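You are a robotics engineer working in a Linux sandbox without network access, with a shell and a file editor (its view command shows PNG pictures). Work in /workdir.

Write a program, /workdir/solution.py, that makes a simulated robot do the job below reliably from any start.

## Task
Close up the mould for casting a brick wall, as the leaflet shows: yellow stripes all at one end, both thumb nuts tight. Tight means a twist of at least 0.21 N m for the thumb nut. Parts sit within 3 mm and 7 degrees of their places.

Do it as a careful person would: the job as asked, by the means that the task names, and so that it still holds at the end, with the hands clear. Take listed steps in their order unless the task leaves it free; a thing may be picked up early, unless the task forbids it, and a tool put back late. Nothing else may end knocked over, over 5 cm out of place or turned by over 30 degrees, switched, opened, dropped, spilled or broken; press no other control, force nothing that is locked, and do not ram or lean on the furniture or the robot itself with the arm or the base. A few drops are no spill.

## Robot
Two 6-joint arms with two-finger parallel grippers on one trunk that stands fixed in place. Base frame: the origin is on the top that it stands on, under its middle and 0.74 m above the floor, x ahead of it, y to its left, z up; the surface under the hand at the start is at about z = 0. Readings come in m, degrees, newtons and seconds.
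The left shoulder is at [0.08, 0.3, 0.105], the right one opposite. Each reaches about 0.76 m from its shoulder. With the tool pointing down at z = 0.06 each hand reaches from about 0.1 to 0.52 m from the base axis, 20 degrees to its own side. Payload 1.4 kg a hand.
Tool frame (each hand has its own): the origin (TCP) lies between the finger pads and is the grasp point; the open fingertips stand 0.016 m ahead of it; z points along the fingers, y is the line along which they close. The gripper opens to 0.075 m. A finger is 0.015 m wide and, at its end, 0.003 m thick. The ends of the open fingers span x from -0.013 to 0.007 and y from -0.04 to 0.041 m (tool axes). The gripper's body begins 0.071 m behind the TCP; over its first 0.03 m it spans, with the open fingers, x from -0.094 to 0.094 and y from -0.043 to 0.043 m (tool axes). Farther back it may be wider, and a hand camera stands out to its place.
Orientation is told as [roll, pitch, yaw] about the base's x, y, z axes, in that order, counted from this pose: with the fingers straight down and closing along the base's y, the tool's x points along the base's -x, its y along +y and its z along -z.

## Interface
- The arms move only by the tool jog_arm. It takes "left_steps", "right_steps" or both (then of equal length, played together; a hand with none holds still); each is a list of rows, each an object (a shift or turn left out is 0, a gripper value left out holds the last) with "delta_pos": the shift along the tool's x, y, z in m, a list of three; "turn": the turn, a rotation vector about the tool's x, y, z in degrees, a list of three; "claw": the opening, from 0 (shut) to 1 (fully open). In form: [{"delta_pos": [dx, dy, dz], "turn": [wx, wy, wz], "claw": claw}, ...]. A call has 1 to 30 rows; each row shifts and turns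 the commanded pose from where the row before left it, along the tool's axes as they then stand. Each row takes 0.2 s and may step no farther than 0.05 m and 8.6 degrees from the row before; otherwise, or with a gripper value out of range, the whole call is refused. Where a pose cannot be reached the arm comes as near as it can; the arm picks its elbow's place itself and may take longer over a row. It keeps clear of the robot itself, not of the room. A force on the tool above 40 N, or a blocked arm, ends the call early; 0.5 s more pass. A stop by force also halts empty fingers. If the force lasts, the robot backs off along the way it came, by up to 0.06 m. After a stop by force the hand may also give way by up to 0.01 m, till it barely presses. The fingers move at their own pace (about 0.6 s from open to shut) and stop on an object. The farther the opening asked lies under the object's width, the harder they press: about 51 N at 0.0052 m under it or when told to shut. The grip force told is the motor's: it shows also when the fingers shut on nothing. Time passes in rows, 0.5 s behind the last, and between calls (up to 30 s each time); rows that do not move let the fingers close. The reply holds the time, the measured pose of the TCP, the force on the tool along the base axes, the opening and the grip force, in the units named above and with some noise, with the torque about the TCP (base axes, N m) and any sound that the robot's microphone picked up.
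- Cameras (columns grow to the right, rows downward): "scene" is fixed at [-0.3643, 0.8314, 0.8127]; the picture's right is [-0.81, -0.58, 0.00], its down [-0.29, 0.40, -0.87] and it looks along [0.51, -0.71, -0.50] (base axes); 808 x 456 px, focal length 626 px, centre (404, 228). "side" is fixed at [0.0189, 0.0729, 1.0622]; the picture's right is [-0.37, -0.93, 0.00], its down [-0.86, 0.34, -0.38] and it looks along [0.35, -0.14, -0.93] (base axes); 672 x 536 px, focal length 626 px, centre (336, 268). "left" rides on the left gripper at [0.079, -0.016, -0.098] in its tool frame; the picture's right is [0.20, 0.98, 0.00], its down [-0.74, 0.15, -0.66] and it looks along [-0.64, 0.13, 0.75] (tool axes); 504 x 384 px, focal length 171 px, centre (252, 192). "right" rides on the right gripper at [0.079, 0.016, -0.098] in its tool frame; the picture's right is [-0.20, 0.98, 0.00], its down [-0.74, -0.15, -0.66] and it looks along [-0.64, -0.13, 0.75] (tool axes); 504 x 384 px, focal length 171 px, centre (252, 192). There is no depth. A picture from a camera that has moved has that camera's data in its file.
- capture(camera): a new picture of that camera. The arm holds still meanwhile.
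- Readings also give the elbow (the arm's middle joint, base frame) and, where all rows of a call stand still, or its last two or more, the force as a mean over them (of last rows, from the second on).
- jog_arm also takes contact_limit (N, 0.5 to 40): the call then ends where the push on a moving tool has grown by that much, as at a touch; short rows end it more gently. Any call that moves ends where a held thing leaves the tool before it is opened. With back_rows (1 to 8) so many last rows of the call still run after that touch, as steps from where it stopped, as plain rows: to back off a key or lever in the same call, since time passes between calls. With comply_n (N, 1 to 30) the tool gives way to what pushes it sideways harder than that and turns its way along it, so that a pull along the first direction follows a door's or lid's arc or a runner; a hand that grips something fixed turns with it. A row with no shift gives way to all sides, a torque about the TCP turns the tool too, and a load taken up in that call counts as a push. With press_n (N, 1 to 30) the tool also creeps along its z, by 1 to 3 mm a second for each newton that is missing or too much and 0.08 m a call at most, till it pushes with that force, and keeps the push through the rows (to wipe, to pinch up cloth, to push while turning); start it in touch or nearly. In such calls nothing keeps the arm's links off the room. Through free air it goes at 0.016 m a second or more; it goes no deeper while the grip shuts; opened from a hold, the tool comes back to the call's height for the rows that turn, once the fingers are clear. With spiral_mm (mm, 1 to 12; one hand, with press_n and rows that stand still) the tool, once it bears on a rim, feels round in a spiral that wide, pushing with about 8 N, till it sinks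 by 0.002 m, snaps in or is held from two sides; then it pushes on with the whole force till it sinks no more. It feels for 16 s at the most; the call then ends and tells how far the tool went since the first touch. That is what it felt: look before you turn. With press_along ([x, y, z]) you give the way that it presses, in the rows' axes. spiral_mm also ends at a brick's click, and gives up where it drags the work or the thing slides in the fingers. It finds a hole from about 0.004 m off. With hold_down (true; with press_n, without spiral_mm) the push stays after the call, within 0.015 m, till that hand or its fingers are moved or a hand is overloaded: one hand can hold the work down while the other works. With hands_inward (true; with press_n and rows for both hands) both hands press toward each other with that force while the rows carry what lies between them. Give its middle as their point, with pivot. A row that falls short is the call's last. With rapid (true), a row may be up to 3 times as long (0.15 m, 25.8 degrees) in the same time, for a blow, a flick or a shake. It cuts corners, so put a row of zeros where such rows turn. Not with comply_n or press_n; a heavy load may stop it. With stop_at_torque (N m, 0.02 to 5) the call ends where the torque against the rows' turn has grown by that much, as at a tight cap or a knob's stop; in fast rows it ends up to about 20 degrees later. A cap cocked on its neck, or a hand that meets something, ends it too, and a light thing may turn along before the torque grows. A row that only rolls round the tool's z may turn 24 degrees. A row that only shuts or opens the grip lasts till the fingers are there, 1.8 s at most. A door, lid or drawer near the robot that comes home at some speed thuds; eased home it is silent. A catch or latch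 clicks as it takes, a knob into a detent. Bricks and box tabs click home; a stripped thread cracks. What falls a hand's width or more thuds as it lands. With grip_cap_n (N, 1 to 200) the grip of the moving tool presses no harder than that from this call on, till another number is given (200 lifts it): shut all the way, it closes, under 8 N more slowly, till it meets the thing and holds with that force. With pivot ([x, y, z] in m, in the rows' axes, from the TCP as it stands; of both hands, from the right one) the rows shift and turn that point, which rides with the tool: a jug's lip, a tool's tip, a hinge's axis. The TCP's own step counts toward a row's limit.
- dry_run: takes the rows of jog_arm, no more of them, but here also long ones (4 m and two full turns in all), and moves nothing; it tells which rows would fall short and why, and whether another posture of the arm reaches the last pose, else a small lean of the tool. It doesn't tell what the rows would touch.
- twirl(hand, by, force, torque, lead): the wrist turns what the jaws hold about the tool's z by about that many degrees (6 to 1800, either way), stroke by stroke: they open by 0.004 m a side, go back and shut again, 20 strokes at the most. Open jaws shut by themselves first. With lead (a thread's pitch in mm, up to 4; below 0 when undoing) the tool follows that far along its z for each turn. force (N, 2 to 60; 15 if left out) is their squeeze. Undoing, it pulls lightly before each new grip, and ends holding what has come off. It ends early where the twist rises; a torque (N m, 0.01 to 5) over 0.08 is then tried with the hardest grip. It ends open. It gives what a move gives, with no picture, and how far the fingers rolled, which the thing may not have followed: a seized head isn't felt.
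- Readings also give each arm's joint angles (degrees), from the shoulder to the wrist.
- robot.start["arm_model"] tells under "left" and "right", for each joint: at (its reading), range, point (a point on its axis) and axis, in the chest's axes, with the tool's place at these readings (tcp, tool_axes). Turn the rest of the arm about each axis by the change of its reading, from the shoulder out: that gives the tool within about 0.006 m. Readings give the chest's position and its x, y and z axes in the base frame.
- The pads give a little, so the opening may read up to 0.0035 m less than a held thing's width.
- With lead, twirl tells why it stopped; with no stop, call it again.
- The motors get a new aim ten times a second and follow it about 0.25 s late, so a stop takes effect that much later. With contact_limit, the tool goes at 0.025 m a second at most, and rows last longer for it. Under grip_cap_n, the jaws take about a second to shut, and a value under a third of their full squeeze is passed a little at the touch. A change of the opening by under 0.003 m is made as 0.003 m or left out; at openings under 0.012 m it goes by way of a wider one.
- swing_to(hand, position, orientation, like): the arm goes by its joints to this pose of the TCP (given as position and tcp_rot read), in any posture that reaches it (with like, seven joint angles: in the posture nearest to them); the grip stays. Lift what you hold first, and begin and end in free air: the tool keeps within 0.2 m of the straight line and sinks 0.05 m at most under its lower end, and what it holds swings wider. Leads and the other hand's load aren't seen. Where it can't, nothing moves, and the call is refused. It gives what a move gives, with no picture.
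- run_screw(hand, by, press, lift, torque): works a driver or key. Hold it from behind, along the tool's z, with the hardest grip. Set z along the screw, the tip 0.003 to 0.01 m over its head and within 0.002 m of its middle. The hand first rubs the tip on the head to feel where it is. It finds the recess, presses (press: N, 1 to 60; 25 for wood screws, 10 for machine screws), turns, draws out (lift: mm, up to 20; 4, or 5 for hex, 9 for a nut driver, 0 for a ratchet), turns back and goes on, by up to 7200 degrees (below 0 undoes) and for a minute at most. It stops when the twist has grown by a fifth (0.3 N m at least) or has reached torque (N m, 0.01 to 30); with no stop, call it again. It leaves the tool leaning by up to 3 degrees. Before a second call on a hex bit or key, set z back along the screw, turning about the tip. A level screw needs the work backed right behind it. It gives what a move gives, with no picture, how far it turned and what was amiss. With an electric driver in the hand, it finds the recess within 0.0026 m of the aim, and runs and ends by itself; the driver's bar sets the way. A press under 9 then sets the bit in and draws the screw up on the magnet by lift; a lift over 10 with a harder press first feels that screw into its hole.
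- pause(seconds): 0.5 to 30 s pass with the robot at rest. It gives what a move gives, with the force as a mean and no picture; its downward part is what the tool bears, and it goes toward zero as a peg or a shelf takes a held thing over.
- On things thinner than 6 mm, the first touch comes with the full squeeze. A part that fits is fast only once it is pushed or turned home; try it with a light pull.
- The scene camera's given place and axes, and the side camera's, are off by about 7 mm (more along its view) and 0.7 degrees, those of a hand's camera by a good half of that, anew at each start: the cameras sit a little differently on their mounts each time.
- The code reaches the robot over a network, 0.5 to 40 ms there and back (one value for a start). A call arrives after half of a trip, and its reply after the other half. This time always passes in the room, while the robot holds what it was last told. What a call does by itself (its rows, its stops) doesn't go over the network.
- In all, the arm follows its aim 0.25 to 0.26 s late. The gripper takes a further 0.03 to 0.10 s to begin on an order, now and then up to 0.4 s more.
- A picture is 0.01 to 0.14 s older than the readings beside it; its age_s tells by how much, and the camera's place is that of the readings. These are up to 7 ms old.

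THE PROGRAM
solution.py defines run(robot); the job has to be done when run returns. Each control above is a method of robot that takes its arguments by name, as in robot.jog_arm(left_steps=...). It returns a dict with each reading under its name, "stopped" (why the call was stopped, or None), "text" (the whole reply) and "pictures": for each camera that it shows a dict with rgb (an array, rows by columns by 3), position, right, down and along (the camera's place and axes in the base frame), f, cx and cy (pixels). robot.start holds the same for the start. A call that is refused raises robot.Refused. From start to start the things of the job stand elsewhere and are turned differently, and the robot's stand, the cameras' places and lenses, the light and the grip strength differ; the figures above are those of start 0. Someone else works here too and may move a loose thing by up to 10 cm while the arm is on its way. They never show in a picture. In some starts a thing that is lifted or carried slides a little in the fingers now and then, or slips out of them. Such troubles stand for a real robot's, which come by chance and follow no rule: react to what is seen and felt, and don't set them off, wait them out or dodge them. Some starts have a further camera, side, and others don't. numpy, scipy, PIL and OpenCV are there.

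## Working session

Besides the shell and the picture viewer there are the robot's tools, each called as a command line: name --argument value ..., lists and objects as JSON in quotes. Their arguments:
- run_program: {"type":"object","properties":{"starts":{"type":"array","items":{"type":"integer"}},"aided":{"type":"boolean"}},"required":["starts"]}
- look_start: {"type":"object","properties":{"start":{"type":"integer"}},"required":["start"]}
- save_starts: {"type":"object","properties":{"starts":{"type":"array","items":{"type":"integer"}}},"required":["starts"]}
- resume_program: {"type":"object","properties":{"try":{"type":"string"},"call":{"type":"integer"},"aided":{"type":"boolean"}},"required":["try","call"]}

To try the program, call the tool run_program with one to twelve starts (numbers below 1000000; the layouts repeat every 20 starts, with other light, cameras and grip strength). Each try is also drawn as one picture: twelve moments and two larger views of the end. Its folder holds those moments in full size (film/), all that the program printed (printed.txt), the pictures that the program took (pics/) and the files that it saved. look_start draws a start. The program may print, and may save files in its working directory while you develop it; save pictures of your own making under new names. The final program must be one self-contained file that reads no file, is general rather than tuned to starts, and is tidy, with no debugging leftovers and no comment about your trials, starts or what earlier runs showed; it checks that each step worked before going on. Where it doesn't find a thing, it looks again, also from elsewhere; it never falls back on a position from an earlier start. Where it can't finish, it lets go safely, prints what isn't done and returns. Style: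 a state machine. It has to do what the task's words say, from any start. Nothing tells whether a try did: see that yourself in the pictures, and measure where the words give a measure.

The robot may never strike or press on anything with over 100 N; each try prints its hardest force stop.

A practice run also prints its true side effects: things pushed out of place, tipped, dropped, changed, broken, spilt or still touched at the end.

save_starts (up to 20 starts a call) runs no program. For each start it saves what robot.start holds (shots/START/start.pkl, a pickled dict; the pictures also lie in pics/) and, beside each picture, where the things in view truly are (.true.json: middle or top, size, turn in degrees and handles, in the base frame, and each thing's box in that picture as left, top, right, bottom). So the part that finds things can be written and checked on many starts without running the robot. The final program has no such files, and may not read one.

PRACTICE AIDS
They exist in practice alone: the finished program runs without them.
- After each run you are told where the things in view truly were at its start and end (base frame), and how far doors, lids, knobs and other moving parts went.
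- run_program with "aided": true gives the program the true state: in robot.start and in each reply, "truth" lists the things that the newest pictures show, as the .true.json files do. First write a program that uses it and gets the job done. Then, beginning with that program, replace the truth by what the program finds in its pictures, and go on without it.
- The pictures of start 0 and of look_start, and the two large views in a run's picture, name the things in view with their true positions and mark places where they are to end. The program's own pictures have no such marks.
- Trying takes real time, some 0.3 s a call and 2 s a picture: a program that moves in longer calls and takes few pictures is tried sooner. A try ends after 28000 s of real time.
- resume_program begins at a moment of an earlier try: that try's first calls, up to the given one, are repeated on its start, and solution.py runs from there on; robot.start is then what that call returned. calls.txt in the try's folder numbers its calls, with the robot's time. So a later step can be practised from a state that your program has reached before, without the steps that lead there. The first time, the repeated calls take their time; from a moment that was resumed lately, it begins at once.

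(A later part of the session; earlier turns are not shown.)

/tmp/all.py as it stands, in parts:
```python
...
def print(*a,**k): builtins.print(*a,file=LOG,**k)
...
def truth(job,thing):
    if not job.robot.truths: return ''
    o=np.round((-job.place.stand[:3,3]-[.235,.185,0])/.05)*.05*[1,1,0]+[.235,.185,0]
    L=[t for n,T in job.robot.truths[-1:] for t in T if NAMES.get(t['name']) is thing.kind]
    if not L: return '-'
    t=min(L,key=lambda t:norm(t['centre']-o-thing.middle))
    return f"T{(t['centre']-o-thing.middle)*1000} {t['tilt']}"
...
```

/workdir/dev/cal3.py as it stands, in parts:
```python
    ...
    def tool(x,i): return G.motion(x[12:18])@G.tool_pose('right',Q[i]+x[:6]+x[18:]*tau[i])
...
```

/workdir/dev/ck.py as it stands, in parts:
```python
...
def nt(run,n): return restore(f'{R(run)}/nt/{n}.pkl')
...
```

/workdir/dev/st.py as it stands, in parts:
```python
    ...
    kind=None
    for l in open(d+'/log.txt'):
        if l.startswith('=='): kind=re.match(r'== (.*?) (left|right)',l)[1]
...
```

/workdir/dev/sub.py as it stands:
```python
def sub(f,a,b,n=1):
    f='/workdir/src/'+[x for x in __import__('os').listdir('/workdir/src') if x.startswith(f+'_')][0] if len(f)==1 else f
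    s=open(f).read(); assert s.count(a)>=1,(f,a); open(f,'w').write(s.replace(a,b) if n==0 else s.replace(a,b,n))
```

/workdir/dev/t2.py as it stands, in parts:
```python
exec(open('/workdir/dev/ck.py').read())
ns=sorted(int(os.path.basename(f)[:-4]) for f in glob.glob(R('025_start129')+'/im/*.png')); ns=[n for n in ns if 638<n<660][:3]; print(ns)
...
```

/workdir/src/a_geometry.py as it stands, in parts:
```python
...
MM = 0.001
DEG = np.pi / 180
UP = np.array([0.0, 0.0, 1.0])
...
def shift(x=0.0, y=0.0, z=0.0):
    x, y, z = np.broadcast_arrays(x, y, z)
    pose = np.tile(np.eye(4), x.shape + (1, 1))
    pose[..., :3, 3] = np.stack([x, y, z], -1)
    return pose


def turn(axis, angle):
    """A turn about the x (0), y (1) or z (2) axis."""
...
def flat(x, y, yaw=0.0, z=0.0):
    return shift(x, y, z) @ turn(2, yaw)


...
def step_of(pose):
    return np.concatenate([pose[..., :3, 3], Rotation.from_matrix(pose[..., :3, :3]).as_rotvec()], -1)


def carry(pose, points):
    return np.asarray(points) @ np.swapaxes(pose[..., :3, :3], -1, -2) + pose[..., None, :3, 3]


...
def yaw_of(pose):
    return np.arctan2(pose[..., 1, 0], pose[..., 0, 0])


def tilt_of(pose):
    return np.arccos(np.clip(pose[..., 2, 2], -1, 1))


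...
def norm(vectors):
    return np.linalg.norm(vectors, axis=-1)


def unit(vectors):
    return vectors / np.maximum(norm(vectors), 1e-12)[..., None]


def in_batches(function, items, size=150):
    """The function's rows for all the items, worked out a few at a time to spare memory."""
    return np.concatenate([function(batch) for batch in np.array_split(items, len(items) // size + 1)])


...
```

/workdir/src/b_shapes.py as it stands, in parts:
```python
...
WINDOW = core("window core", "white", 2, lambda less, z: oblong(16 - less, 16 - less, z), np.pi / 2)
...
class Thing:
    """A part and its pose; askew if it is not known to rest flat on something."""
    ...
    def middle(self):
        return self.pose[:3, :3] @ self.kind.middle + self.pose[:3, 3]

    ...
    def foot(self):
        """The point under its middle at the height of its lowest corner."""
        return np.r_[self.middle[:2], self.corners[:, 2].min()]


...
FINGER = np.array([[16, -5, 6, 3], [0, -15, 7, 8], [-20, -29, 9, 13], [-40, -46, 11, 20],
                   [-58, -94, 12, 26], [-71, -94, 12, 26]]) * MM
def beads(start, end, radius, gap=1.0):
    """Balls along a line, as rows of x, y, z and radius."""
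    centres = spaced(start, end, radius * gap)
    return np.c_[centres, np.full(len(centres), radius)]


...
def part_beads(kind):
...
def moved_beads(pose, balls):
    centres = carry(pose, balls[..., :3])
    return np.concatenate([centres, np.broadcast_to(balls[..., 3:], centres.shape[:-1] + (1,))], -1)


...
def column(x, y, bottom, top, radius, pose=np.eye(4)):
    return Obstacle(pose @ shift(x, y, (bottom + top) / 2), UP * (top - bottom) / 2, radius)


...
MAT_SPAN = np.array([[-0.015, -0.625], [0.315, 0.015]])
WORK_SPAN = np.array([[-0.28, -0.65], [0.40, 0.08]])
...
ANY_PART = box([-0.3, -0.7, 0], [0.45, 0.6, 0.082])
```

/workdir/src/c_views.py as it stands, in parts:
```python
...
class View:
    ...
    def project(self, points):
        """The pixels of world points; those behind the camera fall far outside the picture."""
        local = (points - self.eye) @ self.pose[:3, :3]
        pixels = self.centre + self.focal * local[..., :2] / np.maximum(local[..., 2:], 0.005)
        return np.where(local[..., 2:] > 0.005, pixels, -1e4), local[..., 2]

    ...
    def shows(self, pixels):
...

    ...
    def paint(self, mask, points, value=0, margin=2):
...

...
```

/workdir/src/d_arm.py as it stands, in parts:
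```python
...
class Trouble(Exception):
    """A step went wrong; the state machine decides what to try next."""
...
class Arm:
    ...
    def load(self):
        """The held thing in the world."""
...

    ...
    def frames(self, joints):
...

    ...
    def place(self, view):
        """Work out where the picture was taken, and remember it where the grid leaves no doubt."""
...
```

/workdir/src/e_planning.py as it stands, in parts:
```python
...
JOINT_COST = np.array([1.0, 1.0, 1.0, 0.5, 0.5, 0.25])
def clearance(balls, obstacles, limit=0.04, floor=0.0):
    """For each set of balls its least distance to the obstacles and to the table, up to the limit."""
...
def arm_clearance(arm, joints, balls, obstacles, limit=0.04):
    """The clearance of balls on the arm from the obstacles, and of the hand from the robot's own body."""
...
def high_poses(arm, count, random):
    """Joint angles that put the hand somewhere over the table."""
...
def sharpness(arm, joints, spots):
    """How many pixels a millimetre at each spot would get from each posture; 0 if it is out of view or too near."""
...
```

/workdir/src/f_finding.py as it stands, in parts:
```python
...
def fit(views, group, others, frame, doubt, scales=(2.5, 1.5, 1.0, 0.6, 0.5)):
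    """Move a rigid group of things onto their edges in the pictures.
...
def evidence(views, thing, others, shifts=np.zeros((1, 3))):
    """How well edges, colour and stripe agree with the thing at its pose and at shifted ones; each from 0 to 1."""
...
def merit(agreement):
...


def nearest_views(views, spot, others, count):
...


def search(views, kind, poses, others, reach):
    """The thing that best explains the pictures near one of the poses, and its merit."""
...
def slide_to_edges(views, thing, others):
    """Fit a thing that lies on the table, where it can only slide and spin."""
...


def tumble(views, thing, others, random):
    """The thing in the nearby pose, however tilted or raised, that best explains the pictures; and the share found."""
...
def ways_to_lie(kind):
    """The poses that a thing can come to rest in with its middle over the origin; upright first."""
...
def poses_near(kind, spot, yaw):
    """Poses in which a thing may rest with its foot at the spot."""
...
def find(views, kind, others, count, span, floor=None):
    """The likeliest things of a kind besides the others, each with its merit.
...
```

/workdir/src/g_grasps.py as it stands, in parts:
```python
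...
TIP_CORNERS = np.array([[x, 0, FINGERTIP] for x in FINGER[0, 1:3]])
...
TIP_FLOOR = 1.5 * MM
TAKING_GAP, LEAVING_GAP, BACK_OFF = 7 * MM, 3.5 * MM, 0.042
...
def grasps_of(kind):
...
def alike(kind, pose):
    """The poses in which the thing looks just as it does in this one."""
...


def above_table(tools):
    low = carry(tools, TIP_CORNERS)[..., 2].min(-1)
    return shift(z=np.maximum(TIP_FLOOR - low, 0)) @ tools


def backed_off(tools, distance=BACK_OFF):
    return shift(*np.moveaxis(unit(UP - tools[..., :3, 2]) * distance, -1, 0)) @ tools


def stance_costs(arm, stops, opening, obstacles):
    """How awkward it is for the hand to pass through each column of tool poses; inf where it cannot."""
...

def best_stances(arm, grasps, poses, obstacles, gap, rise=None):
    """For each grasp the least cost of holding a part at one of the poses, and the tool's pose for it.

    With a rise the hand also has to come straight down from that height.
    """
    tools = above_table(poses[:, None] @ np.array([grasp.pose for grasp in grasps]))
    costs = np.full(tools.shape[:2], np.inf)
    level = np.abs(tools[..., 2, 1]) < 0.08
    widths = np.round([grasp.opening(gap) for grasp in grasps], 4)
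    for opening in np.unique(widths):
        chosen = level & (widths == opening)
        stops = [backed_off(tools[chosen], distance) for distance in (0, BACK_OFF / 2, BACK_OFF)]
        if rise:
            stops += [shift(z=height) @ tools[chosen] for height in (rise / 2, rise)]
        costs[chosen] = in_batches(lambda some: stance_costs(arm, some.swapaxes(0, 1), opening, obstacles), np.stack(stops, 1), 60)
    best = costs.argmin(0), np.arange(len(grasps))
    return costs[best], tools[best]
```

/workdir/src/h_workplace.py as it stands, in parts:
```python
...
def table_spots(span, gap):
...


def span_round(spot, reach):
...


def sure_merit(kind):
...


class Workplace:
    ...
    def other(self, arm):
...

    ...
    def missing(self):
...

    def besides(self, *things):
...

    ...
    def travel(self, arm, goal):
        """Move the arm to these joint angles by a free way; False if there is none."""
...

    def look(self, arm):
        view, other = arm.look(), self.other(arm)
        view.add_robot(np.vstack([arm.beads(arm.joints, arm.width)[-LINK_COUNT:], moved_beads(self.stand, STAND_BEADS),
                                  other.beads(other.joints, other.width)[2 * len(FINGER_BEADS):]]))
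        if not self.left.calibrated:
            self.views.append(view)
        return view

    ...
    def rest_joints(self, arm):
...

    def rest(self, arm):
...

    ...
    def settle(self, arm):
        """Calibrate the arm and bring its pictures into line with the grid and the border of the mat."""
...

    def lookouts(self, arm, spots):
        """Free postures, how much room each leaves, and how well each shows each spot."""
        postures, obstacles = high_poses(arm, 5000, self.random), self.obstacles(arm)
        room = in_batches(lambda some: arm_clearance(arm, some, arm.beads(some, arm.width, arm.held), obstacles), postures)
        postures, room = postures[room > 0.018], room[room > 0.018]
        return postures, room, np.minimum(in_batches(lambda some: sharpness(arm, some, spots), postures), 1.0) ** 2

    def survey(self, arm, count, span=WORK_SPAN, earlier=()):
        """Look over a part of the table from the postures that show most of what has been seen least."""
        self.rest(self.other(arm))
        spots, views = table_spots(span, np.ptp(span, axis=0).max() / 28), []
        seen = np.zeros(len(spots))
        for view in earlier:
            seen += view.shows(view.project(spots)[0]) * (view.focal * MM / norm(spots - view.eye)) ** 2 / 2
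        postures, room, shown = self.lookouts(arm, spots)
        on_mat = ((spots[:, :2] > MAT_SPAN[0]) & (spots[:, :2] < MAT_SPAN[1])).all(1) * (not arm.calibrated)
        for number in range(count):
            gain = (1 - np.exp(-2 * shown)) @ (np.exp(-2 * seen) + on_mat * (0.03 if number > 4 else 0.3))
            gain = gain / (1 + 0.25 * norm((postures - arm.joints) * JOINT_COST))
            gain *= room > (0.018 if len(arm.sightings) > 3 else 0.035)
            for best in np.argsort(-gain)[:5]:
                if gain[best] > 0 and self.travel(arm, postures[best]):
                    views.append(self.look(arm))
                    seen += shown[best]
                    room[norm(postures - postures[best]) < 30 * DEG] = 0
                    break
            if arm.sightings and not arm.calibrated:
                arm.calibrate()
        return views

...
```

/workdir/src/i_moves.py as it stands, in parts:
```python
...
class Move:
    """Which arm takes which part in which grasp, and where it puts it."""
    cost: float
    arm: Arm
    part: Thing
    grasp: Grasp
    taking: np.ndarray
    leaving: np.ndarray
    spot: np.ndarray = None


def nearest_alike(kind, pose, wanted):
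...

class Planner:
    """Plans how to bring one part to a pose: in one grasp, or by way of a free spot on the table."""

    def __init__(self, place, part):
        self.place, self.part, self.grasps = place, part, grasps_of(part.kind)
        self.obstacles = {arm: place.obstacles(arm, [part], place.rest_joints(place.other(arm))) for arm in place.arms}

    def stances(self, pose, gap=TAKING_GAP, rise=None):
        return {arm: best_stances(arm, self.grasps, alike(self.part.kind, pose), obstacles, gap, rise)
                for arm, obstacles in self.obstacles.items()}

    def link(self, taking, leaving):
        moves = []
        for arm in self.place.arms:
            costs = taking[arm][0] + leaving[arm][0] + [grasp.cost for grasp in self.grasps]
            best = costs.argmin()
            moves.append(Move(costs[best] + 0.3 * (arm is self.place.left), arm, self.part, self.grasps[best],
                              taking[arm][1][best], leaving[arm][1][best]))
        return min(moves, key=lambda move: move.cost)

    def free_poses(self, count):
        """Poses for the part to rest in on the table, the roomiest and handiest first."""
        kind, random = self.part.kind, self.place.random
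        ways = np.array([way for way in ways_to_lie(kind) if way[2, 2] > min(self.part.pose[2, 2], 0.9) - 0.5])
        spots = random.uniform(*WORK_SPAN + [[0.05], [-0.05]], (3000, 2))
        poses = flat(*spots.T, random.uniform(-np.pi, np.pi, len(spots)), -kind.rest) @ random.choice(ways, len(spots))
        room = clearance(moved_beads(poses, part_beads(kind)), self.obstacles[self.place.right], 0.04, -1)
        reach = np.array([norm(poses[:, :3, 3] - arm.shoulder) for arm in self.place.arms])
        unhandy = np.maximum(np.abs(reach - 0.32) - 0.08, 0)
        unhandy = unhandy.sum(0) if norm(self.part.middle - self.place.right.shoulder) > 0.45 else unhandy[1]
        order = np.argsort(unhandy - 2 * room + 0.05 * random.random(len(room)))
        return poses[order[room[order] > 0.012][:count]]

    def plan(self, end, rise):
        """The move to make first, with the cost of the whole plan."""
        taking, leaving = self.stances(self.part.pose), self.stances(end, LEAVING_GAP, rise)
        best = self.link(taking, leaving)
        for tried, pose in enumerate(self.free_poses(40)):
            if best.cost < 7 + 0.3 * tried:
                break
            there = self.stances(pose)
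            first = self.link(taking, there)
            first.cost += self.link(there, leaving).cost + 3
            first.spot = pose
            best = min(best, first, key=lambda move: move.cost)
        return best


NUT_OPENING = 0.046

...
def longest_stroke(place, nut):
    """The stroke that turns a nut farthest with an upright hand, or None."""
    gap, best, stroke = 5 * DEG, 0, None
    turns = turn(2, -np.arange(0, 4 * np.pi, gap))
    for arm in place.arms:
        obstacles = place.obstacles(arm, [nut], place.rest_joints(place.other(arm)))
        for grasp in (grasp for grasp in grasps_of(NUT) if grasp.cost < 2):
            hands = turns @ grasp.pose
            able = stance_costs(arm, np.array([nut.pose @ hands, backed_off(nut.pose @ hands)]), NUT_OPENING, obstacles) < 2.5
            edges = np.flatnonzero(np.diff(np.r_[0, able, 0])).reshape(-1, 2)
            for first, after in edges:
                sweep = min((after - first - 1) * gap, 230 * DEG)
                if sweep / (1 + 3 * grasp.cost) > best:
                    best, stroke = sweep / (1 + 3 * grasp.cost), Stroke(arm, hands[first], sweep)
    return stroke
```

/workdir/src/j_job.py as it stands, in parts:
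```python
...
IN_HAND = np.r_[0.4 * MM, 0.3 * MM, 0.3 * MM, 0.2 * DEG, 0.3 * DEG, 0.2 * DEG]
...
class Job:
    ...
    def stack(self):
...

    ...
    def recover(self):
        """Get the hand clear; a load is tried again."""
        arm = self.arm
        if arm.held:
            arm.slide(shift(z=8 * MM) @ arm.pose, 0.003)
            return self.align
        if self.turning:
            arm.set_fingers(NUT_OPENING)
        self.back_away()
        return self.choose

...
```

```bash
cd /workdir && python3 - <<'E'
exec(open('/workdir/dev/sub.py').read())
s=open('/workdir/src/g_grasps.py').read()
a=s.index('def above_table'); b=s.index('def backed_off')
s=s[:a]+'''def above_floor(tools, opening, floor):
    """The tool poses, raised where the open fingertips would come too near the floor."""
    low = carry(tools, TIP_CORNERS)[..., 2].min(-1) - np.abs(tools[..., 2, 1]) * (opening / 2 + FINGER[0, 3])
    return shift(z=np.maximum(floor + TIP_FLOOR - low, 0)) @ tools


'''+s[b:]
a=s.index('def best_stances')
s=s[:a]+'''def best_stances(arm, grasps, thing, obstacles, gap, rise=None):
    """For each grasp the least cost of holding the thing where it is, and the tool's pose for that.

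    With a rise the hand also has to come straight down from that height.
    """
    openings = np.round([grasp.opening(gap) for grasp in grasps], 4)
    tools = alike(thing.kind, thing.pose)[:, None] @ np.array([grasp.pose for grasp in grasps])
    tools = above_floor(tools, openings, thing.foot[2])
    costs, slant = np.full(tools.shape[:2], np.inf), np.abs(tools[..., 2, 1])
    for opening in np.unique(openings):
        chosen = (slant < slant.min(0) + 0.08) & (openings == opening)
        stops = [backed_off(tools[chosen], distance) for distance in (0, BACK_OFF / 2, BACK_OFF)]
        if rise:
            stops += [shift(z=height) @ tools[chosen] for height in (rise / 2, rise)]
        costs[chosen] = in_batches(lambda some: stance_costs(arm, some.swapaxes(0, 1), opening, obstacles), np.stack(stops, 1), 60)
    costs += 10 * slant ** 2
    best = costs.argmin(0), np.arange(len(grasps))
    return costs[best], tools[best]
'''
s=s.replace("< 0.45)","< 0.55)")
open('/workdir/src/g_grasps.py','w').write(s)

s=open('/workdir/src/h_workplace.py').read()
a=s.index('    def lookouts')
s=s[:a]+'''    def lookouts(self, arm, spots, keep_out):
        """Free postures, how much room each leaves, and how well each shows each spot."""
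        postures, obstacles = high_poses(arm, 5000, self.random), self.obstacles(arm) + keep_out
        room = in_batches(lambda some: arm_clearance(arm, some, arm.beads(some, arm.width, arm.held), obstacles), postures)
        postures, room = postures[room > 0.018], room[room > 0.018]
        return postures, room, np.minimum(in_batches(lambda some: sharpness(arm, some, spots), postures), 1.0) ** 2

    def survey(self, arm, count, span=WORK_SPAN, height=0.0, keep_out=ANY_PART, earlier=()):
        """Look over a part of the table from the postures that show most of what has been seen least."""
        self.rest(self.other(arm))
        spots, views = table_spots(span, np.ptp(span, axis=0).max() / 28) + UP * height, []
        seen = np.zeros(len(spots))
        for view in earlier:
            seen += view.shows(view.project(spots)[0]) * (view.focal * MM / norm(spots - view.eye)) ** 2 / 2
        postures, room, shown = self.lookouts(arm, spots, [keep_out])
        bearings = unit((arm.frames(postures)[-1] @ arm.mount)[:, :3, 3] - spots.mean(0))
        novelty = np.ones(len(postures))
        on_mat = ((spots[:, :2] > MAT_SPAN[0]) & (spots[:, :2] < MAT_SPAN[1])).all(1) * (not arm.calibrated)
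        for number in range(count):
            gain = (1 - np.exp(-2 * shown)) @ (np.exp(-2 * seen) + on_mat * (0.03 if number > 4 else 0.3))
            gain = gain * novelty / (1 + 0.25 * norm((postures - arm.joints) * JOINT_COST))
            gain *= room > (0.018 if len(arm.sightings) > 3 else 0.035)
            for best in np.argsort(-gain)[:8]:
                if gain[best] > 0 and self.travel(arm, postures[best]):
                    views.append(self.look(arm))
                    seen += shown[best]
                    novelty[norm(postures - postures[best]) < 30 * DEG] = 0
                    novelty *= np.minimum(0.1 + norm(bearings - bearings[best]) / (0.8 if count < 5 else 0.2), 1)
                    break
            if arm.sightings and not arm.calibrated:
                arm.calibrate()
        return views

    def close_views(self, thing, count, reach=0.012):
        """Pictures of a thing from several sides."""
        room = column(*thing.middle[:2], 0, thing.middle[2] + 0.025, thing.kind.radius + 0.01)
        for arm in self.arms_for(thing.middle):
            views = self.survey(arm, count, span_round(thing.middle, reach), thing.middle[2], room)
            if len(views) > 1:
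                return views
        raise Trouble(f"no camera can get a look at the {thing.kind.name}")

    def calibrate(self, arm, count):
        for more in (count, 4, 4, 4, 4):
            self.survey(arm, more, earlier=self.views)
            if len(arm.sightings) >= 7:
                break
        if len(arm.sightings) >= 4:
            arm.calibrated = True
            self.settle(arm)

    def arms_for(self, spot):
        """The arms that can be trusted, the handier for the spot first."""
        return sorted((arm for arm in self.arms if arm.calibrated),
                      key=lambda arm: norm(arm.shoulder - spot) + 0.1 * (arm is self.left))

    def identify(self, kind, views):
        """Add the things of this kind, as they were laid out; doubtful ones get a closer look first."""
        for thing, worth in find(views, kind, self.things, 2 + 2 * kind.count, WORK_SPAN, kind.rest)[:3]:
            if kind in self.missing() and worth > 0.45 and (worth > sure_merit(kind) or self.confirm(thing, False)):
                self.things.append(thing)

    def recover(self, kind, views, span, ruled_out):
        """Add missing things of this kind, however they have come to lie; ruled_out collects false leads."""
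        leads = [thing for thing, worth in find(views, kind, self.things, 7, span)
                 if worth > 0.3 and all(norm(thing.middle - spot) > 0.015 for spot in ruled_out)]
        for thing in leads[:3]:
            if kind in self.missing():
                ruled_out.append(thing.middle)
                if self.confirm(thing):
                    self.things.append(thing)

    def confirm(self, thing, may_be_askew=True):
        """Look at a thing closely and correct its pose; true if it is there."""
        kind, others = thing.kind, self.things
        views = self.close_views(thing, 3 + may_be_askew, 0.05 if kind.large else 0.012)
        before = Thing(kind, thing.pose)  # dbg
        best, _ = search(views, kind, [thing.pose, *poses_near(kind, thing.foot, yaw_of(thing.pose))], others, 0.006)
        found, _ = slide_to_edges(views, best, others)
        level = found, merit(evidence(views, best, others))[0]  # dbg
        if may_be_askew and found < 0.85:
            tumbled, share = tumble(views, best, others, self.random)
            if share > found + 0.08:
                best, found = tumbled, share
        thing.pose, thing.askew, worth = best.pose, best.askew, merit(evidence(views, best, others))[0]
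        keep(views, "confirm", before, others, thing)  # dbg
        print("  confirm", views[0].path[-7:-4], kind.name, thing.middle * 1000, "%.2f %.2f -> %.2f %.2f" % (*level, found, worth), thing.askew, round(tilt_of(thing.pose) / DEG), truth(self, thing))  # dbg
        return found > 0.45 + 0.1 * thing.askew and worth > (0.35 if kind is WINDOW else 0.75 * sure_merit(kind))

    def review(self, views, things):
        """Follow small shifts of the things, and return those that are plainly not where they were."""
        gone = []
        for thing in things:
            others, trial = self.besides(thing), Thing(thing.kind, thing.pose)
            close = [view for view in nearest_views(views, thing.middle, others, 3) if norm(view.eye - thing.middle) < 0.3]
            found, expected = slide_to_edges(close, trial, others)
            if found > 0.75 and len(close) > 1:
                thing.pose = trial.pose
            elif expected > 25 and found < (0.6 if thing.kind.large else 0.3):
                print("  gone", thing.kind.name, round(found, 2), round(expected), truth(self, thing))  # dbg
                gone.append(thing)
        return gone
'''
s=s.replace('''        if not self.left.calibrated:
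            self.views.append(view)
''','''        if arm.held:
            view.paint(view.free, arm.load.corners, 0, 1) if mask_load else None
        if not arm.calibrated:
            self.views.append(view)
''') if 0 else s.replace('if not self.left.calibrated:','if not arm.calibrated:')
open('/workdir/src/h_workplace.py','w').write(s)
sub('h','''                    views.append(self.look(arm))
''','''                    views.append(self.look(arm))
                    if arm.held:
                        views[-1].paint(views[-1].free, arm.load.corners, margin=6)
''')

s=open('/workdir/src/i_moves.py').read()
a=s.index('class Planner'); b=s.index('NUT_OPENING = ')
s=s[:a]+'''class Planner:
    """Plans how to bring one part to a pose: in one grasp, or by way of a free spot on the table.

    With some whim it prefers other grasps than last time.
    """

    def __init__(self, place, part, whim=0.0):
        self.place, self.part, self.grasps = place, part, grasps_of(part.kind)
        self.obstacles = {arm: place.obstacles(arm, [part], place.rest_joints(place.other(arm)))
                          for arm in place.arms_for(part.middle)}
        for grasp in self.grasps:
            grasp.cost += whim * place.random.random()

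    def stances(self, pose, gap=TAKING_GAP, rise=None):
        return {arm: best_stances(arm, self.grasps, Thing(self.part.kind, pose), obstacles, gap, rise)
                for arm, obstacles in self.obstacles.items()}

    def link(self, taking, leaving):
        moves = []
        for arm in self.obstacles:
            costs = taking[arm][0] + leaving[arm][0] + [grasp.cost for grasp in self.grasps]
            best = costs.argmin()
            moves.append(Move(costs[best] + 0.3 * (arm is self.place.left), arm, self.part, self.grasps[best],
                              taking[arm][1][best], leaving[arm][1][best]))
        return min(moves, key=lambda move: move.cost)

    def free_poses(self, count):
        """Poses for the part to rest in on the table, the roomiest and handiest first."""
        kind, random = self.part.kind, self.place.random
        ways = np.array([way for way in ways_to_lie(kind) if way[2, 2] > min(self.part.pose[2, 2], 0.9) - 0.5])
        spots = random.uniform(*WORK_SPAN + [[0.05], [-0.05]], (3000, 2))
        poses = flat(*spots.T, random.uniform(-np.pi, np.pi, len(spots))) @ random.choice(ways, len(spots))
        balls, obstacles = part_beads(kind), self.obstacles[self.place.right]
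        room = in_batches(lambda some: clearance(moved_beads(some, balls), obstacles, 0.04, -1), poses)
        reach = np.array([norm(poses[:, :3, 3] - arm.shoulder) for arm in self.place.arms])
        unhandy = np.maximum(np.abs(reach - 0.32) - 0.08, 0)
        unhandy = unhandy.sum(0) if norm(self.part.middle - self.place.right.shoulder) > 0.45 else unhandy[1]
        order = np.argsort(unhandy - 2 * room + 0.05 * random.random(len(room)))
        return poses[order[room[order] > 0.012][:count]]

    def plan(self, end, rise):
        """The move to make first, with the cost of the whole plan."""
        for gap in (TAKING_GAP, LEAVING_GAP):
            taking = self.stances(self.part.pose, gap)
            if any(costs.min() < 6 for costs, _ in taking.values()):
                break
        leaving = self.stances(end, LEAVING_GAP, rise)
        best = self.link(taking, leaving)
        can_be_taken = any(np.isfinite(costs).any() for costs, _ in taking.values())
        for tried, pose in enumerate(self.free_poses(40 * can_be_taken)):
            if best.cost < 7 + 0.3 * tried:
                break
            there = self.stances(pose)
            first = self.link(taking, there)
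            first.cost += self.link(there, leaving).cost + 3
            first.spot = pose
            best = min(best, first, key=lambda move: move.cost)
        best.gap = gap
        return best

    def lay_aside(self, move):
        """Change the move so that it ends on a free spot on the table."""
        for pose in self.free_poses(80):
            costs, tools = best_stances(move.arm, [move.grasp], Thing(self.part.kind, pose), self.obstacles[move.arm], TAKING_GAP)
            if costs[0] < 4:
                move.spot, move.leaving = pose, tools[0]
                return
        raise Trouble(f"there is no room to lay the {self.part.kind.name} aside")


'''+s[b:]
s=s.replace('''    spot: np.ndarray = None
''','''    spot: np.ndarray = None
    gap: float = TAKING_GAP
''').replace("    for arm in place.arms:\n        obstacles = place.obstacles(arm, [nut]","    for arm in place.arms_for(nut.middle):\n        obstacles = place.obstacles(arm, [nut]")
open('/workdir/src/i_moves.py','w').write(s)
E
cat > dev/t_slide.py <<'E'
exec(open('/workdir/dev/ck.py').read())
IN=IN_HAND
def slid(view,load,others,tool,SL=np.r_[2*MM,.4*MM,2*MM,.3*DEG,2.5*DEG,.3*DEG]):
    out=[]
    down=unit(-UP+tool[:3,1]*tool[2,1])
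    for d,p in itertools.product((3,6,9),(-8,-4,0,4,8) if load.kind.large else (-6,0,6)):
        t=Thing(load.kind,shift(*down*d*MM)@tool@turn(1,p*DEG)@inverse(tool)@load.pose)
        f,e=fit([view],[t],others,tool,SL if load.kind.large else SL*[1,1,1,1,.6,1],(4,2.5,1.5,1,.6,.5)); out.append((f,t,d,p))
    return max(out,key=lambda o:o[0])
for d in sorted(glob.glob('/workdir/runs/02[45]_*')):
    run=os.path.basename(d); L=open(d+'/log.txt').read().split('\n')
    for i,l in enumerate(L):
        w=l.split()
        if len(w)>3 and w[1]=='sight' and float(w[3])<.75:
            v,tag,T=nt(run,int(w[0])); load=T[0]; tool=v.pose@v.hand[0]
            f,t,dd,p=slid(v,load,T[1:],tool)
            if f>float(w[3])+.08: print(run[-3:],w[0],load.kind.name,w[3],'->%.2f'%f,dd,p,(t.middle-load.middle)*1000,(step_of(inverse(tool)@t.pose@inverse(load.pose)@tool)[4]/DEG).round(1),l[l.find('T['):])
E
export OMP_NUM_THREADS=1 OPENBLAS_NUM_THREADS=1; time python3 dev/t_slide.py
```

```text
120 215 vent core 0.50 ->0.66 9 0 [ -3.26  -2.13 -10.21] -0.3 T[-1.7 -0.0  0.8] 0
120 321 upper mould half 0.30 ->0.92 6 4 [ 0.25  0.75 -4.77] -0.4 T[-1.0  0.4 -4.0] 0
120 325 upper mould half 0.29 ->0.94 3 0 [ 0.74  0.91 -4.80] -0.7 T[-1.1  0.6 -3.7] 0
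120 331 upper mould half 0.34 ->0.95 9 8 [ 0.77  0.62 -4.39] 0.5 T[-0.2  0.8 -3.3] 0
120 402 collar 0.70 ->0.83 9 6 [-1.22 -0.62 -9.31] 5.9 T[ 0.8 -0.8 -0.1] 0
122 167 vent core 0.55 ->0.70 6 0 [ 1.08 -1.82 -3.79] 0.4 T[-0.2  0.2 -0.2] 0
122 314 collar 0.29 ->0.80 9 6 [-0.72  0.92 -9.97] 5.9 T[-0.0 -0.6 -0.3] 1
122 665 air riser 0.69 ->0.80 6 0 [-0.62 -0.10 -1.32] 3.9 T[ 0.1 -0.7  0.3] 0
122 689 air riser 0.68 ->0.77 3 0 [-0.00  0.48 -0.61] 2.3 T[-0.3 -0.2 -0.4] 0
122 692 air riser 0.66 ->0.78 3 0 [-0.23  1.03 -0.19] 3.0 T[-0.4 -0.2 -0.1] 0
122 697 air riser 0.51 ->0.62 6 -6 [ 0.95 -3.97 -3.44] -5.4 T[0.1 0.1 0.1] 0
124 231 vent core 0.55 ->0.65 3 0 [ 1.56  0.80 -3.02] 0.0 T[-0.2 -1.0 -0.0] 0
124 299 door core 0.71 ->0.83 3 -6 [ 0.48  1.93 -3.38] -0.7 T[ 0.8 -1.2 -0.1] 0
124 312 door core 0.53 ->0.80 9 0 [ 0.37  1.17 -8.77] 1.9 T[ 0.9 -1.9 -4.3] 0
124 452 collar 0.48 ->0.68 9 6 [-1.64 -1.09 -8.84] 5.9 T[-0.3 -1.2 -0.1] 0
124 858 air riser 0.56 ->0.66 3 0 [-0.49  0.03 -0.44] 2.0 T[ 0.9 -0.7  0.2] 0
124 864 air riser 0.64 ->0.72 6 -6 [ 4.35  0.75 -2.83] -5.9 T[ 0.5 -0.5 -0.7] 0
124 885 pouring cup 0.68 ->0.82 3 0 [-0.34 -0.89 -0.17] 4.3 T[ 0.3 -0.5 -0.7] 1
124 889 pouring cup 0.60 ->0.75 3 6 [-0.06 -1.26 -0.38] 5.9 T[-0.0 -1.1  0.3] 0
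124 895 pouring cup 0.53 ->0.69 3 6 [ 0.06 -1.64  0.10] 5.0 T[ 0.9 -0.8 -0.2] 0
123 134 window core 0.74 ->0.85 3 0 [-0.28 -0.48  0.57] -0.4 T[-0.1 -1.0  0.1] 0
123 154 vent core 0.63 ->0.73 6 0 [ 1.88 -0.89 -3.23] 0.4 T[-0.5 -0.7  0.1] 0
123 159 vent core 0.43 ->0.56 6 0 [-3.81  0.51 -7.42] 0.1 T[-0.6 -1.1  0.8] 0
123 192 door core 0.74 ->0.84 6 0 [ 0.21 -0.74 -3.08] 3.5 T[-0.1 -0.1  0.4] 0
123 591 air riser 0.67 ->0.81 3 0 [-0.97  0.47 -0.37] 3.2 T[ 0.4 -0.3 -0.0] 0
123 593 air riser 0.67 ->0.86 6 0 [ 0.07 -0.02 -2.52] 3.2 T[ 0.3 -0.4  0.4] 0
125 134 vent core 0.58 ->0.71 3 6 [ 0.03  0.48 -2.53] 6.4 T[-0.8 -0.6  0.2] 0
125 136 vent core 0.61 ->0.69 3 6 [ 0.61  0.21 -3.21] 5.2 T[-1.4 -1.0  0.6] 0
125 251 collar 0.49 ->0.73 9 6 [-1.23  0.76 -9.24] 5.9 T[ 0.0 -1.2  0.7] 0
126 190 window core 0.60 ->0.79 6 0 [ 3.25 -0.44 -3.86] 1.6 T[ 0.8 -0.7  0.9] 0
126 220 vent core 0.48 ->0.61 6 0 [ 2.36  1.12 -4.64] 0.2 T[-0.7 -1.3  0.5] 1
126 233 vent core 0.37 ->0.49 9 -6 [ -1.40  -0.61 -10.94] -5.6 T[-1.0 -1.6  0.6] 0
126 268 window core 0.67 ->0.77 3 6 [-0.30 -0.02 -2.38] 6.3 T[-0.3 -0.7  0.8] 2
126 290 door core 0.61 ->0.69 3 -6 [-0.21  1.79 -3.11] -1.0 T[-0.1 -1.0 -0.9] 0
126 294 door core 0.60 ->0.82 6 0 [ 0.02  1.88 -2.72] 4.7 T[0.2 0.8 0.6] 0
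126 298 door core 0.57 ->0.84 6 0 [-0.24 -0.48 -1.54] 6.8 T[ 0.0 -0.2  0.7] 0
126 303 door core 0.68 ->0.87 3 0 [-0.01  1.80 -3.95] 2.6 T[-0.5 -0.7  0.5] 0
126 411 collar 0.39 ->0.70 9 6 [-1.12 -0.74 -9.55] 6.0 T[ 0.0 -0.2 -0.5] 0
128 198 vent core 0.51 ->0.67 6 0 [ 2.18  1.21 -4.44] 0.9 T[-0.3 -1.3 -0.1] 0
128 208 vent core 0.38 ->0.47 3 0 [ 1.58  0.85 -3.15] 0.4 T[-0.5 -1.6  0.6] 0
128 283 upper mould half 0.38 ->0.94 3 0 [ 1.66 -0.57 -4.12] 3.7 T[-0.4 -1.0 -2.5] 5
128 286 upper mould half 0.46 ->0.94 3 8 [ 1.77 -0.36 -4.31] 3.6 T[ 0.5 -0.9 -2.8] 4
128 289 upper mould half 0.49 ->0.96 3 8 [ 1.81 -0.28 -4.25] 3.4 T[ 0.3 -0.1 -3.1] 4
128 359 collar 0.54 ->0.79 9 6 [-1.16 -0.30 -9.77] 5.9 T[-0.4 -0.2 -0.1] 0
128 389 collar 0.44 ->0.66 6 6 [-1.03 -2.21 -7.96] 6.0 T[ 0.3 -0.7  0.1] 0
128 719 air riser 0.52 ->0.65 6 -6 [ 3.97  1.33 -2.16] -6.0 T[ 0.1 -0.7 -0.1] 0
128 766 pouring cup 0.63 ->0.77 3 6 [-0.77  0.33 -0.27] 5.5 T[-0.5 -0.8  0.2] 0
128 770 pouring cup 0.65 ->0.76 3 6 [-0.79  0.13 -0.53] 5.6 T[ 0.2 -0.5 -0.2] 0
129 136 vent core 0.62 ->0.72 3 6 [ 0.27 -0.58 -0.63] 3.9 T[-0.4 -1.3  0.5] 0
129 139 vent core 0.30 ->0.65 9 -6 [-1.10 -1.72 -8.83] -5.8 T[-0.6 -1.0 -0.2] 0
129 154 window core 0.64 ->0.74 3 6 [-0.41 -0.17 -1.41] 6.3 T[ 0.2 -0.7 -0.3] 0
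129 174 door core 0.50 ->0.60 3 0 [ 0.06 -0.24  0.12] -0.5 T[-0.9 -0.6 -0.1] 0
129 179 door core 0.65 ->0.74 3 0 [ 1.43  0.44 -2.36] 1.5 T[-0.2  0.1  0.6] 0
129 251 collar 0.44 ->0.58 9 6 [-0.96  0.16 -9.87] 5.7 T[ 0.4 -0.9  0.2] 0
129 271 collar 0.41 ->0.72 9 6 [-0.39 -1.42 -8.59] 5.9 T[ 1.0 -0.7 -0.5] 1
129 578 air riser 0.38 ->0.94 3 -6 [ 1.35  2.62 -0.93] -0.8 T[ 0.2  2.0 -5.8] 0
129 581 air riser 0.38 ->0.93 6 6 [-0.50  0.38 -2.65] 6.2 T[ 0.0  1.2 -5.5] 0
129 584 air riser 0.37 ->0.93 3 6 [-0.05  0.72 -1.26] 6.0 T[ 0.5  1.8 -5.9] 0
129 589 air riser 0.35 ->0.92 3 6 [-0.11  0.89 -0.70] 6.1 T[ 0.0  1.2 -5.9] 1
129 626 pouring cup 0.72 ->0.83 3 6 [1.49 2.21 0.33] 3.3 T[0.8 0.5 0.8] 2
130 168 vent core 0.42 ->0.68 3 6 [-0.85 -1.75 -3.64] 9.2 T[ 0.6 -2.3 -0.3] 1
130 173 vent core 0.34 ->0.66 6 6 [-0.22 -0.68 -5.60] 5.8 T[ 1.0 -1.8 -0.0] 3
real	0m10.809s
user	0m10.547s
sys	0m0.120s
```

```bash
cd /workdir && cat > dev/t_slide.py <<'E'
exec(open('/workdir/dev/ck.py').read())
def slid(view,load,others,tool):
    out=[]; frame=flat(*tool[:2,3],yaw_of(tool@turn(2,np.pi/2))+np.pi/2,tool[2,3])
    SL=np.r_[2*MM,.4*MM,2*MM,.3*DEG,2.5*DEG,.3*DEG] if load.kind.large else np.r_[.5*MM,.3*MM,1.5*MM,.2*DEG,.5*DEG,.2*DEG]
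    f0,e0=fit([view],[Thing(load.kind,load.pose)],others,tool,IN_HAND)
    for d,p in itertools.product((3,5.5,8),(-8,-4,0,4,8) if load.kind.large else (0,)):
        t=Thing(load.kind,frame@shift(z=-d*MM)@turn(1,p*DEG)@inverse(frame)@load.pose)
        f,e=fit([view],[t],others,frame,SL,(4,2.5,1.5,1,.6,.5) if load.kind.large else (2.5,1.5,1,.6,.5)); out.append((f*min(e/e0,1)**.5,t,d,p,f,e,e0))
    return max(out,key=lambda o:o[0])
for d in sorted(glob.glob('/workdir/runs/02[45]_*')):
    run=os.path.basename(d); L=open(d+'/log.txt').read().split('\n')
    for i,l in enumerate(L):
        w=l.split()
        if len(w)>3 and w[1]=='sight':
            v,tag,T=nt(run,int(w[0])); load=T[0]; tool=v.pose@v.hand[0]
            f,t,dd,p,*r=slid(v,load,T[1:],tool); tz=re.search(r'T\[.* (-?[\d.]+)\]',l)
            if f>float(w[3])+.14 and load.kind.name[0]!='u' or tz and float(tz[1])<-2.5 and load.kind.name[0]!='u': print(run[-3:],w[0],load.kind.name,w[3],'->%.2f'%f,np.array(r),(t.middle-load.middle)*1000,l[l.find('T['):])
E
export OMP_NUM_THREADS=1 OPENBLAS_NUM_THREADS=1; time python3 dev/t_slide.py | sed 's/  */ /g'
```

```text
122 314 collar 0.29 ->0.50 [ 0.50 24.96 23.91] [-0.22 0.44 -9.08] T[-0.0 -0.6 -0.3] 1
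124 312 door core 0.53 ->0.73 [ 0.79 58.58 67.66] [ 0.05 0.17 -6.50] T[ 0.9 -1.9 -4.3] 0
124 452 collar 0.48 ->0.62 [ 0.62 21.00 19.00] [-0.63 -0.60 -8.70] T[-0.3 -1.2 -0.1] 0
128 389 collar 0.44 ->0.63 [ 0.63 21.00 19.00] [-0.32 -0.48 -9.02] T[ 0.3 -0.7 0.1] 0
129 578 air riser 0.38 ->0.89 [ 0.94 74.10 81.43] [ 0.49 2.08 -3.80] T[ 0.2 2.0 -5.8] 0
129 581 air riser 0.38 ->0.87 [ 0.90 75.06 80.89] [ 0.64 1.76 -3.15] T[ 0.0 1.2 -5.5] 0
129 584 air riser 0.37 ->0.84 [ 0.88 75.11 81.20] [ 0.41 1.72 -4.28] T[ 0.5 1.8 -5.9] 0
129 589 air riser 0.35 ->0.83 [ 0.95 62.09 81.42] [-0.06 1.62 -5.49] T[ 0.0 1.2 -5.9] 1
130 168 vent core 0.42 ->0.58 [ 0.59 31.59 32.84] [ 0.39 -0.03 -3.66] T[ 0.6 -2.3 -0.3] 1
130 173 vent core 0.34 ->0.59 [ 0.61 18.35 19.65] [ 0.18 0.13 -5.29] T[ 1.0 -1.8 -0.0] 3
real	0m24.818s
user	0m24.532s
sys	0m0.208s
```

```bash
cd /workdir && ls -la src dev | head -120 && wc -l src/*.py && cat build.py
```

```text
dev:
total 216
drwxr-xr-x 3 agent agent 4096 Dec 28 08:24 .
drwxr-xr-x 9 agent agent 4096 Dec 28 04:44 ..
-rw-r--r-- 1 agent agent 1532 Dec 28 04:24 cal1.py
-rw-r--r-- 1 agent agent 1930 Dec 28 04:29 cal2.py
-rw-r--r-- 1 agent agent 1527 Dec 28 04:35 cal3.py
-rw-r--r-- 1 agent agent 1673 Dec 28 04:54 cal4.py
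-rw-r--r-- 1 agent agent 2363 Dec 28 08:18 ck.py
-rw-r--r-- 1 agent agent 1150 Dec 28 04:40 crops.py
-rw-r--r-- 1 agent agent 1225 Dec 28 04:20 e1.py
-rw-r--r-- 1 agent agent  447 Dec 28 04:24 e2.py
-rw-r--r-- 1 agent agent 1494 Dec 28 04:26 e3.py
-rw-r--r-- 1 agent agent  974 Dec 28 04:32 e4.py
-rw-r--r-- 1 agent agent 2015 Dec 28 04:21 exp_base.py
-rw-r--r-- 1 agent agent 1463 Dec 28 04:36 fing.py
-rw-r--r-- 1 agent agent 4427 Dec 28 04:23 grid.py
-rw-r--r-- 1 agent agent 2771 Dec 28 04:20 kin.py
-rw-r--r-- 1 agent agent 1730 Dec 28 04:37 layouts.py
-rwxr-xr-x 1 agent agent  251 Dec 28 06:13 lg.sh
-rw-r--r-- 1 agent agent 2961 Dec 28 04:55 load.py
-rw-r--r-- 1 agent agent  653 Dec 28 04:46 m2.py
-rw-r--r-- 1 agent agent 1741 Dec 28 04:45 mock.py
-rw-r--r-- 1 agent agent  213 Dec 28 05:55 n.py
-rw-r--r-- 1 agent agent 1402 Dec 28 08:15 old_square.py
-rw-r--r-- 1 agent agent  624 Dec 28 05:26 q.py
-rw-r--r-- 1 agent agent 1520 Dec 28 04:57 recal.py
-rw-r--r-- 1 agent agent 1175 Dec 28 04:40 room.py
-rw-r--r-- 1 agent agent  650 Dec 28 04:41 room2.py
drwxr-xr-x 3 agent agent 4096 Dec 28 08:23 src_025
-rw-r--r-- 1 agent agent 1040 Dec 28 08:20 st.py
-rw-r--r-- 1 agent agent  256 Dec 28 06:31 sub.py
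-rw-r--r-- 1 agent agent 1002 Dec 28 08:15 t1.py
-rw-r--r-- 1 agent agent  467 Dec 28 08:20 t2.py
-rw-r--r-- 1 agent agent 1162 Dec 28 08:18 t3.py
-rw-r--r-- 1 agent agent  445 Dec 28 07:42 t_a.py
-rw-r--r-- 1 agent agent  641 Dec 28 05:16 t_cal.py
-rw-r--r-- 1 agent agent  296 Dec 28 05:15 t_ck.py
-rw-r--r-- 1 agent agent 1546 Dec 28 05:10 t_find.py
-rw-r--r-- 1 agent agent  924 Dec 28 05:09 t_leaf.py
-rw-r--r-- 1 agent agent  729 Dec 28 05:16 t_mat.py
-rw-r--r-- 1 agent agent  741 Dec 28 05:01 t_over.py
-rw-r--r-- 1 agent agent 1178 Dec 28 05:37 t_plan.py
-rw-r--r-- 1 agent agent  835 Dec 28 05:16 t_q.py
-rw-r--r-- 1 agent agent 2840 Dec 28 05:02 t_shape.py
-rw-r--r-- 1 agent agent 1310 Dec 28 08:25 t_slide.py
-rw-r--r-- 1 agent agent  826 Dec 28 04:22 tools.py
-rw-r--r-- 1 agent agent 1913 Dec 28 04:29 views.py
-rw-r--r-- 1 agent agent 5360 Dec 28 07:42 wrap.py
-rw-r--r-- 1 agent agent 1190 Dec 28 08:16 x_dry.py
-rw-r--r-- 1 agent agent 1368 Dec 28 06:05 x_nut.py
-rw-r--r-- 1 agent agent  650 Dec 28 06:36 x_old.py
-rw-r--r-- 1 agent agent  953 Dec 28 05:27 x_spiral.py
-rw-r--r-- 1 agent agent  413 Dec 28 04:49 x_survey.py

src:
total 140
drwxr-xr-x 3 agent agent  4096 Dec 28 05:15 .
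drwxr-xr-x 9 agent agent  4096 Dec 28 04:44 ..
drwxr-xr-x 2 agent agent  4096 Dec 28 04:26 __pycache__
-rw-r--r-- 1 agent agent  5829 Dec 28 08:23 a_geometry.py
-rw-r--r-- 1 agent agent 13256 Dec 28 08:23 b_shapes.py
-rw-r--r-- 1 agent agent 11480 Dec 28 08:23 c_views.py
-rw-r--r-- 1 agent agent 10475 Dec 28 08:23 d_arm.py
-rw-r--r-- 1 agent agent  5771 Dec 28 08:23 e_planning.py
-rw-r--r-- 1 agent agent 17169 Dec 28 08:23 f_finding.py
-rw-r--r-- 1 agent agent  4235 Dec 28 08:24 g_grasps.py
-rw-r--r-- 1 agent agent 11695 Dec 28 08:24 h_workplace.py
-rw-r--r-- 1 agent agent  6897 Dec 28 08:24 i_moves.py
-rw-r--r-- 1 agent agent 20625 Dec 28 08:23 j_job.py
   164 src/a_geometry.py
   296 src/b_shapes.py
   227 src/c_views.py
   232 src/d_arm.py
   113 src/e_planning.py
   321 src/f_finding.py
    89 src/g_grasps.py
   230 src/h_workplace.py
   159 src/i_moves.py
   447 src/j_job.py
  2278 total
import sys,glob,re
parts=[]
for f in sorted(glob.glob('/workdir/src/[a-z]_*.py')):
    s=re.sub(r'^from [a-z]_\w+ import \*\n','',open(f).read(),flags=re.M)
    if len(sys.argv)==1: s=re.sub(r'^.*# dbg\n','',s,flags=re.M)
    parts.append(s.strip('\n'))
for f in sys.argv[1:]:
    parts.append(f if '=' in f else open(f'/workdir/dev/{f}.py').read())
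open('/workdir/solution.py','w').write('\n\n\n'.join(parts)+'\n')
```

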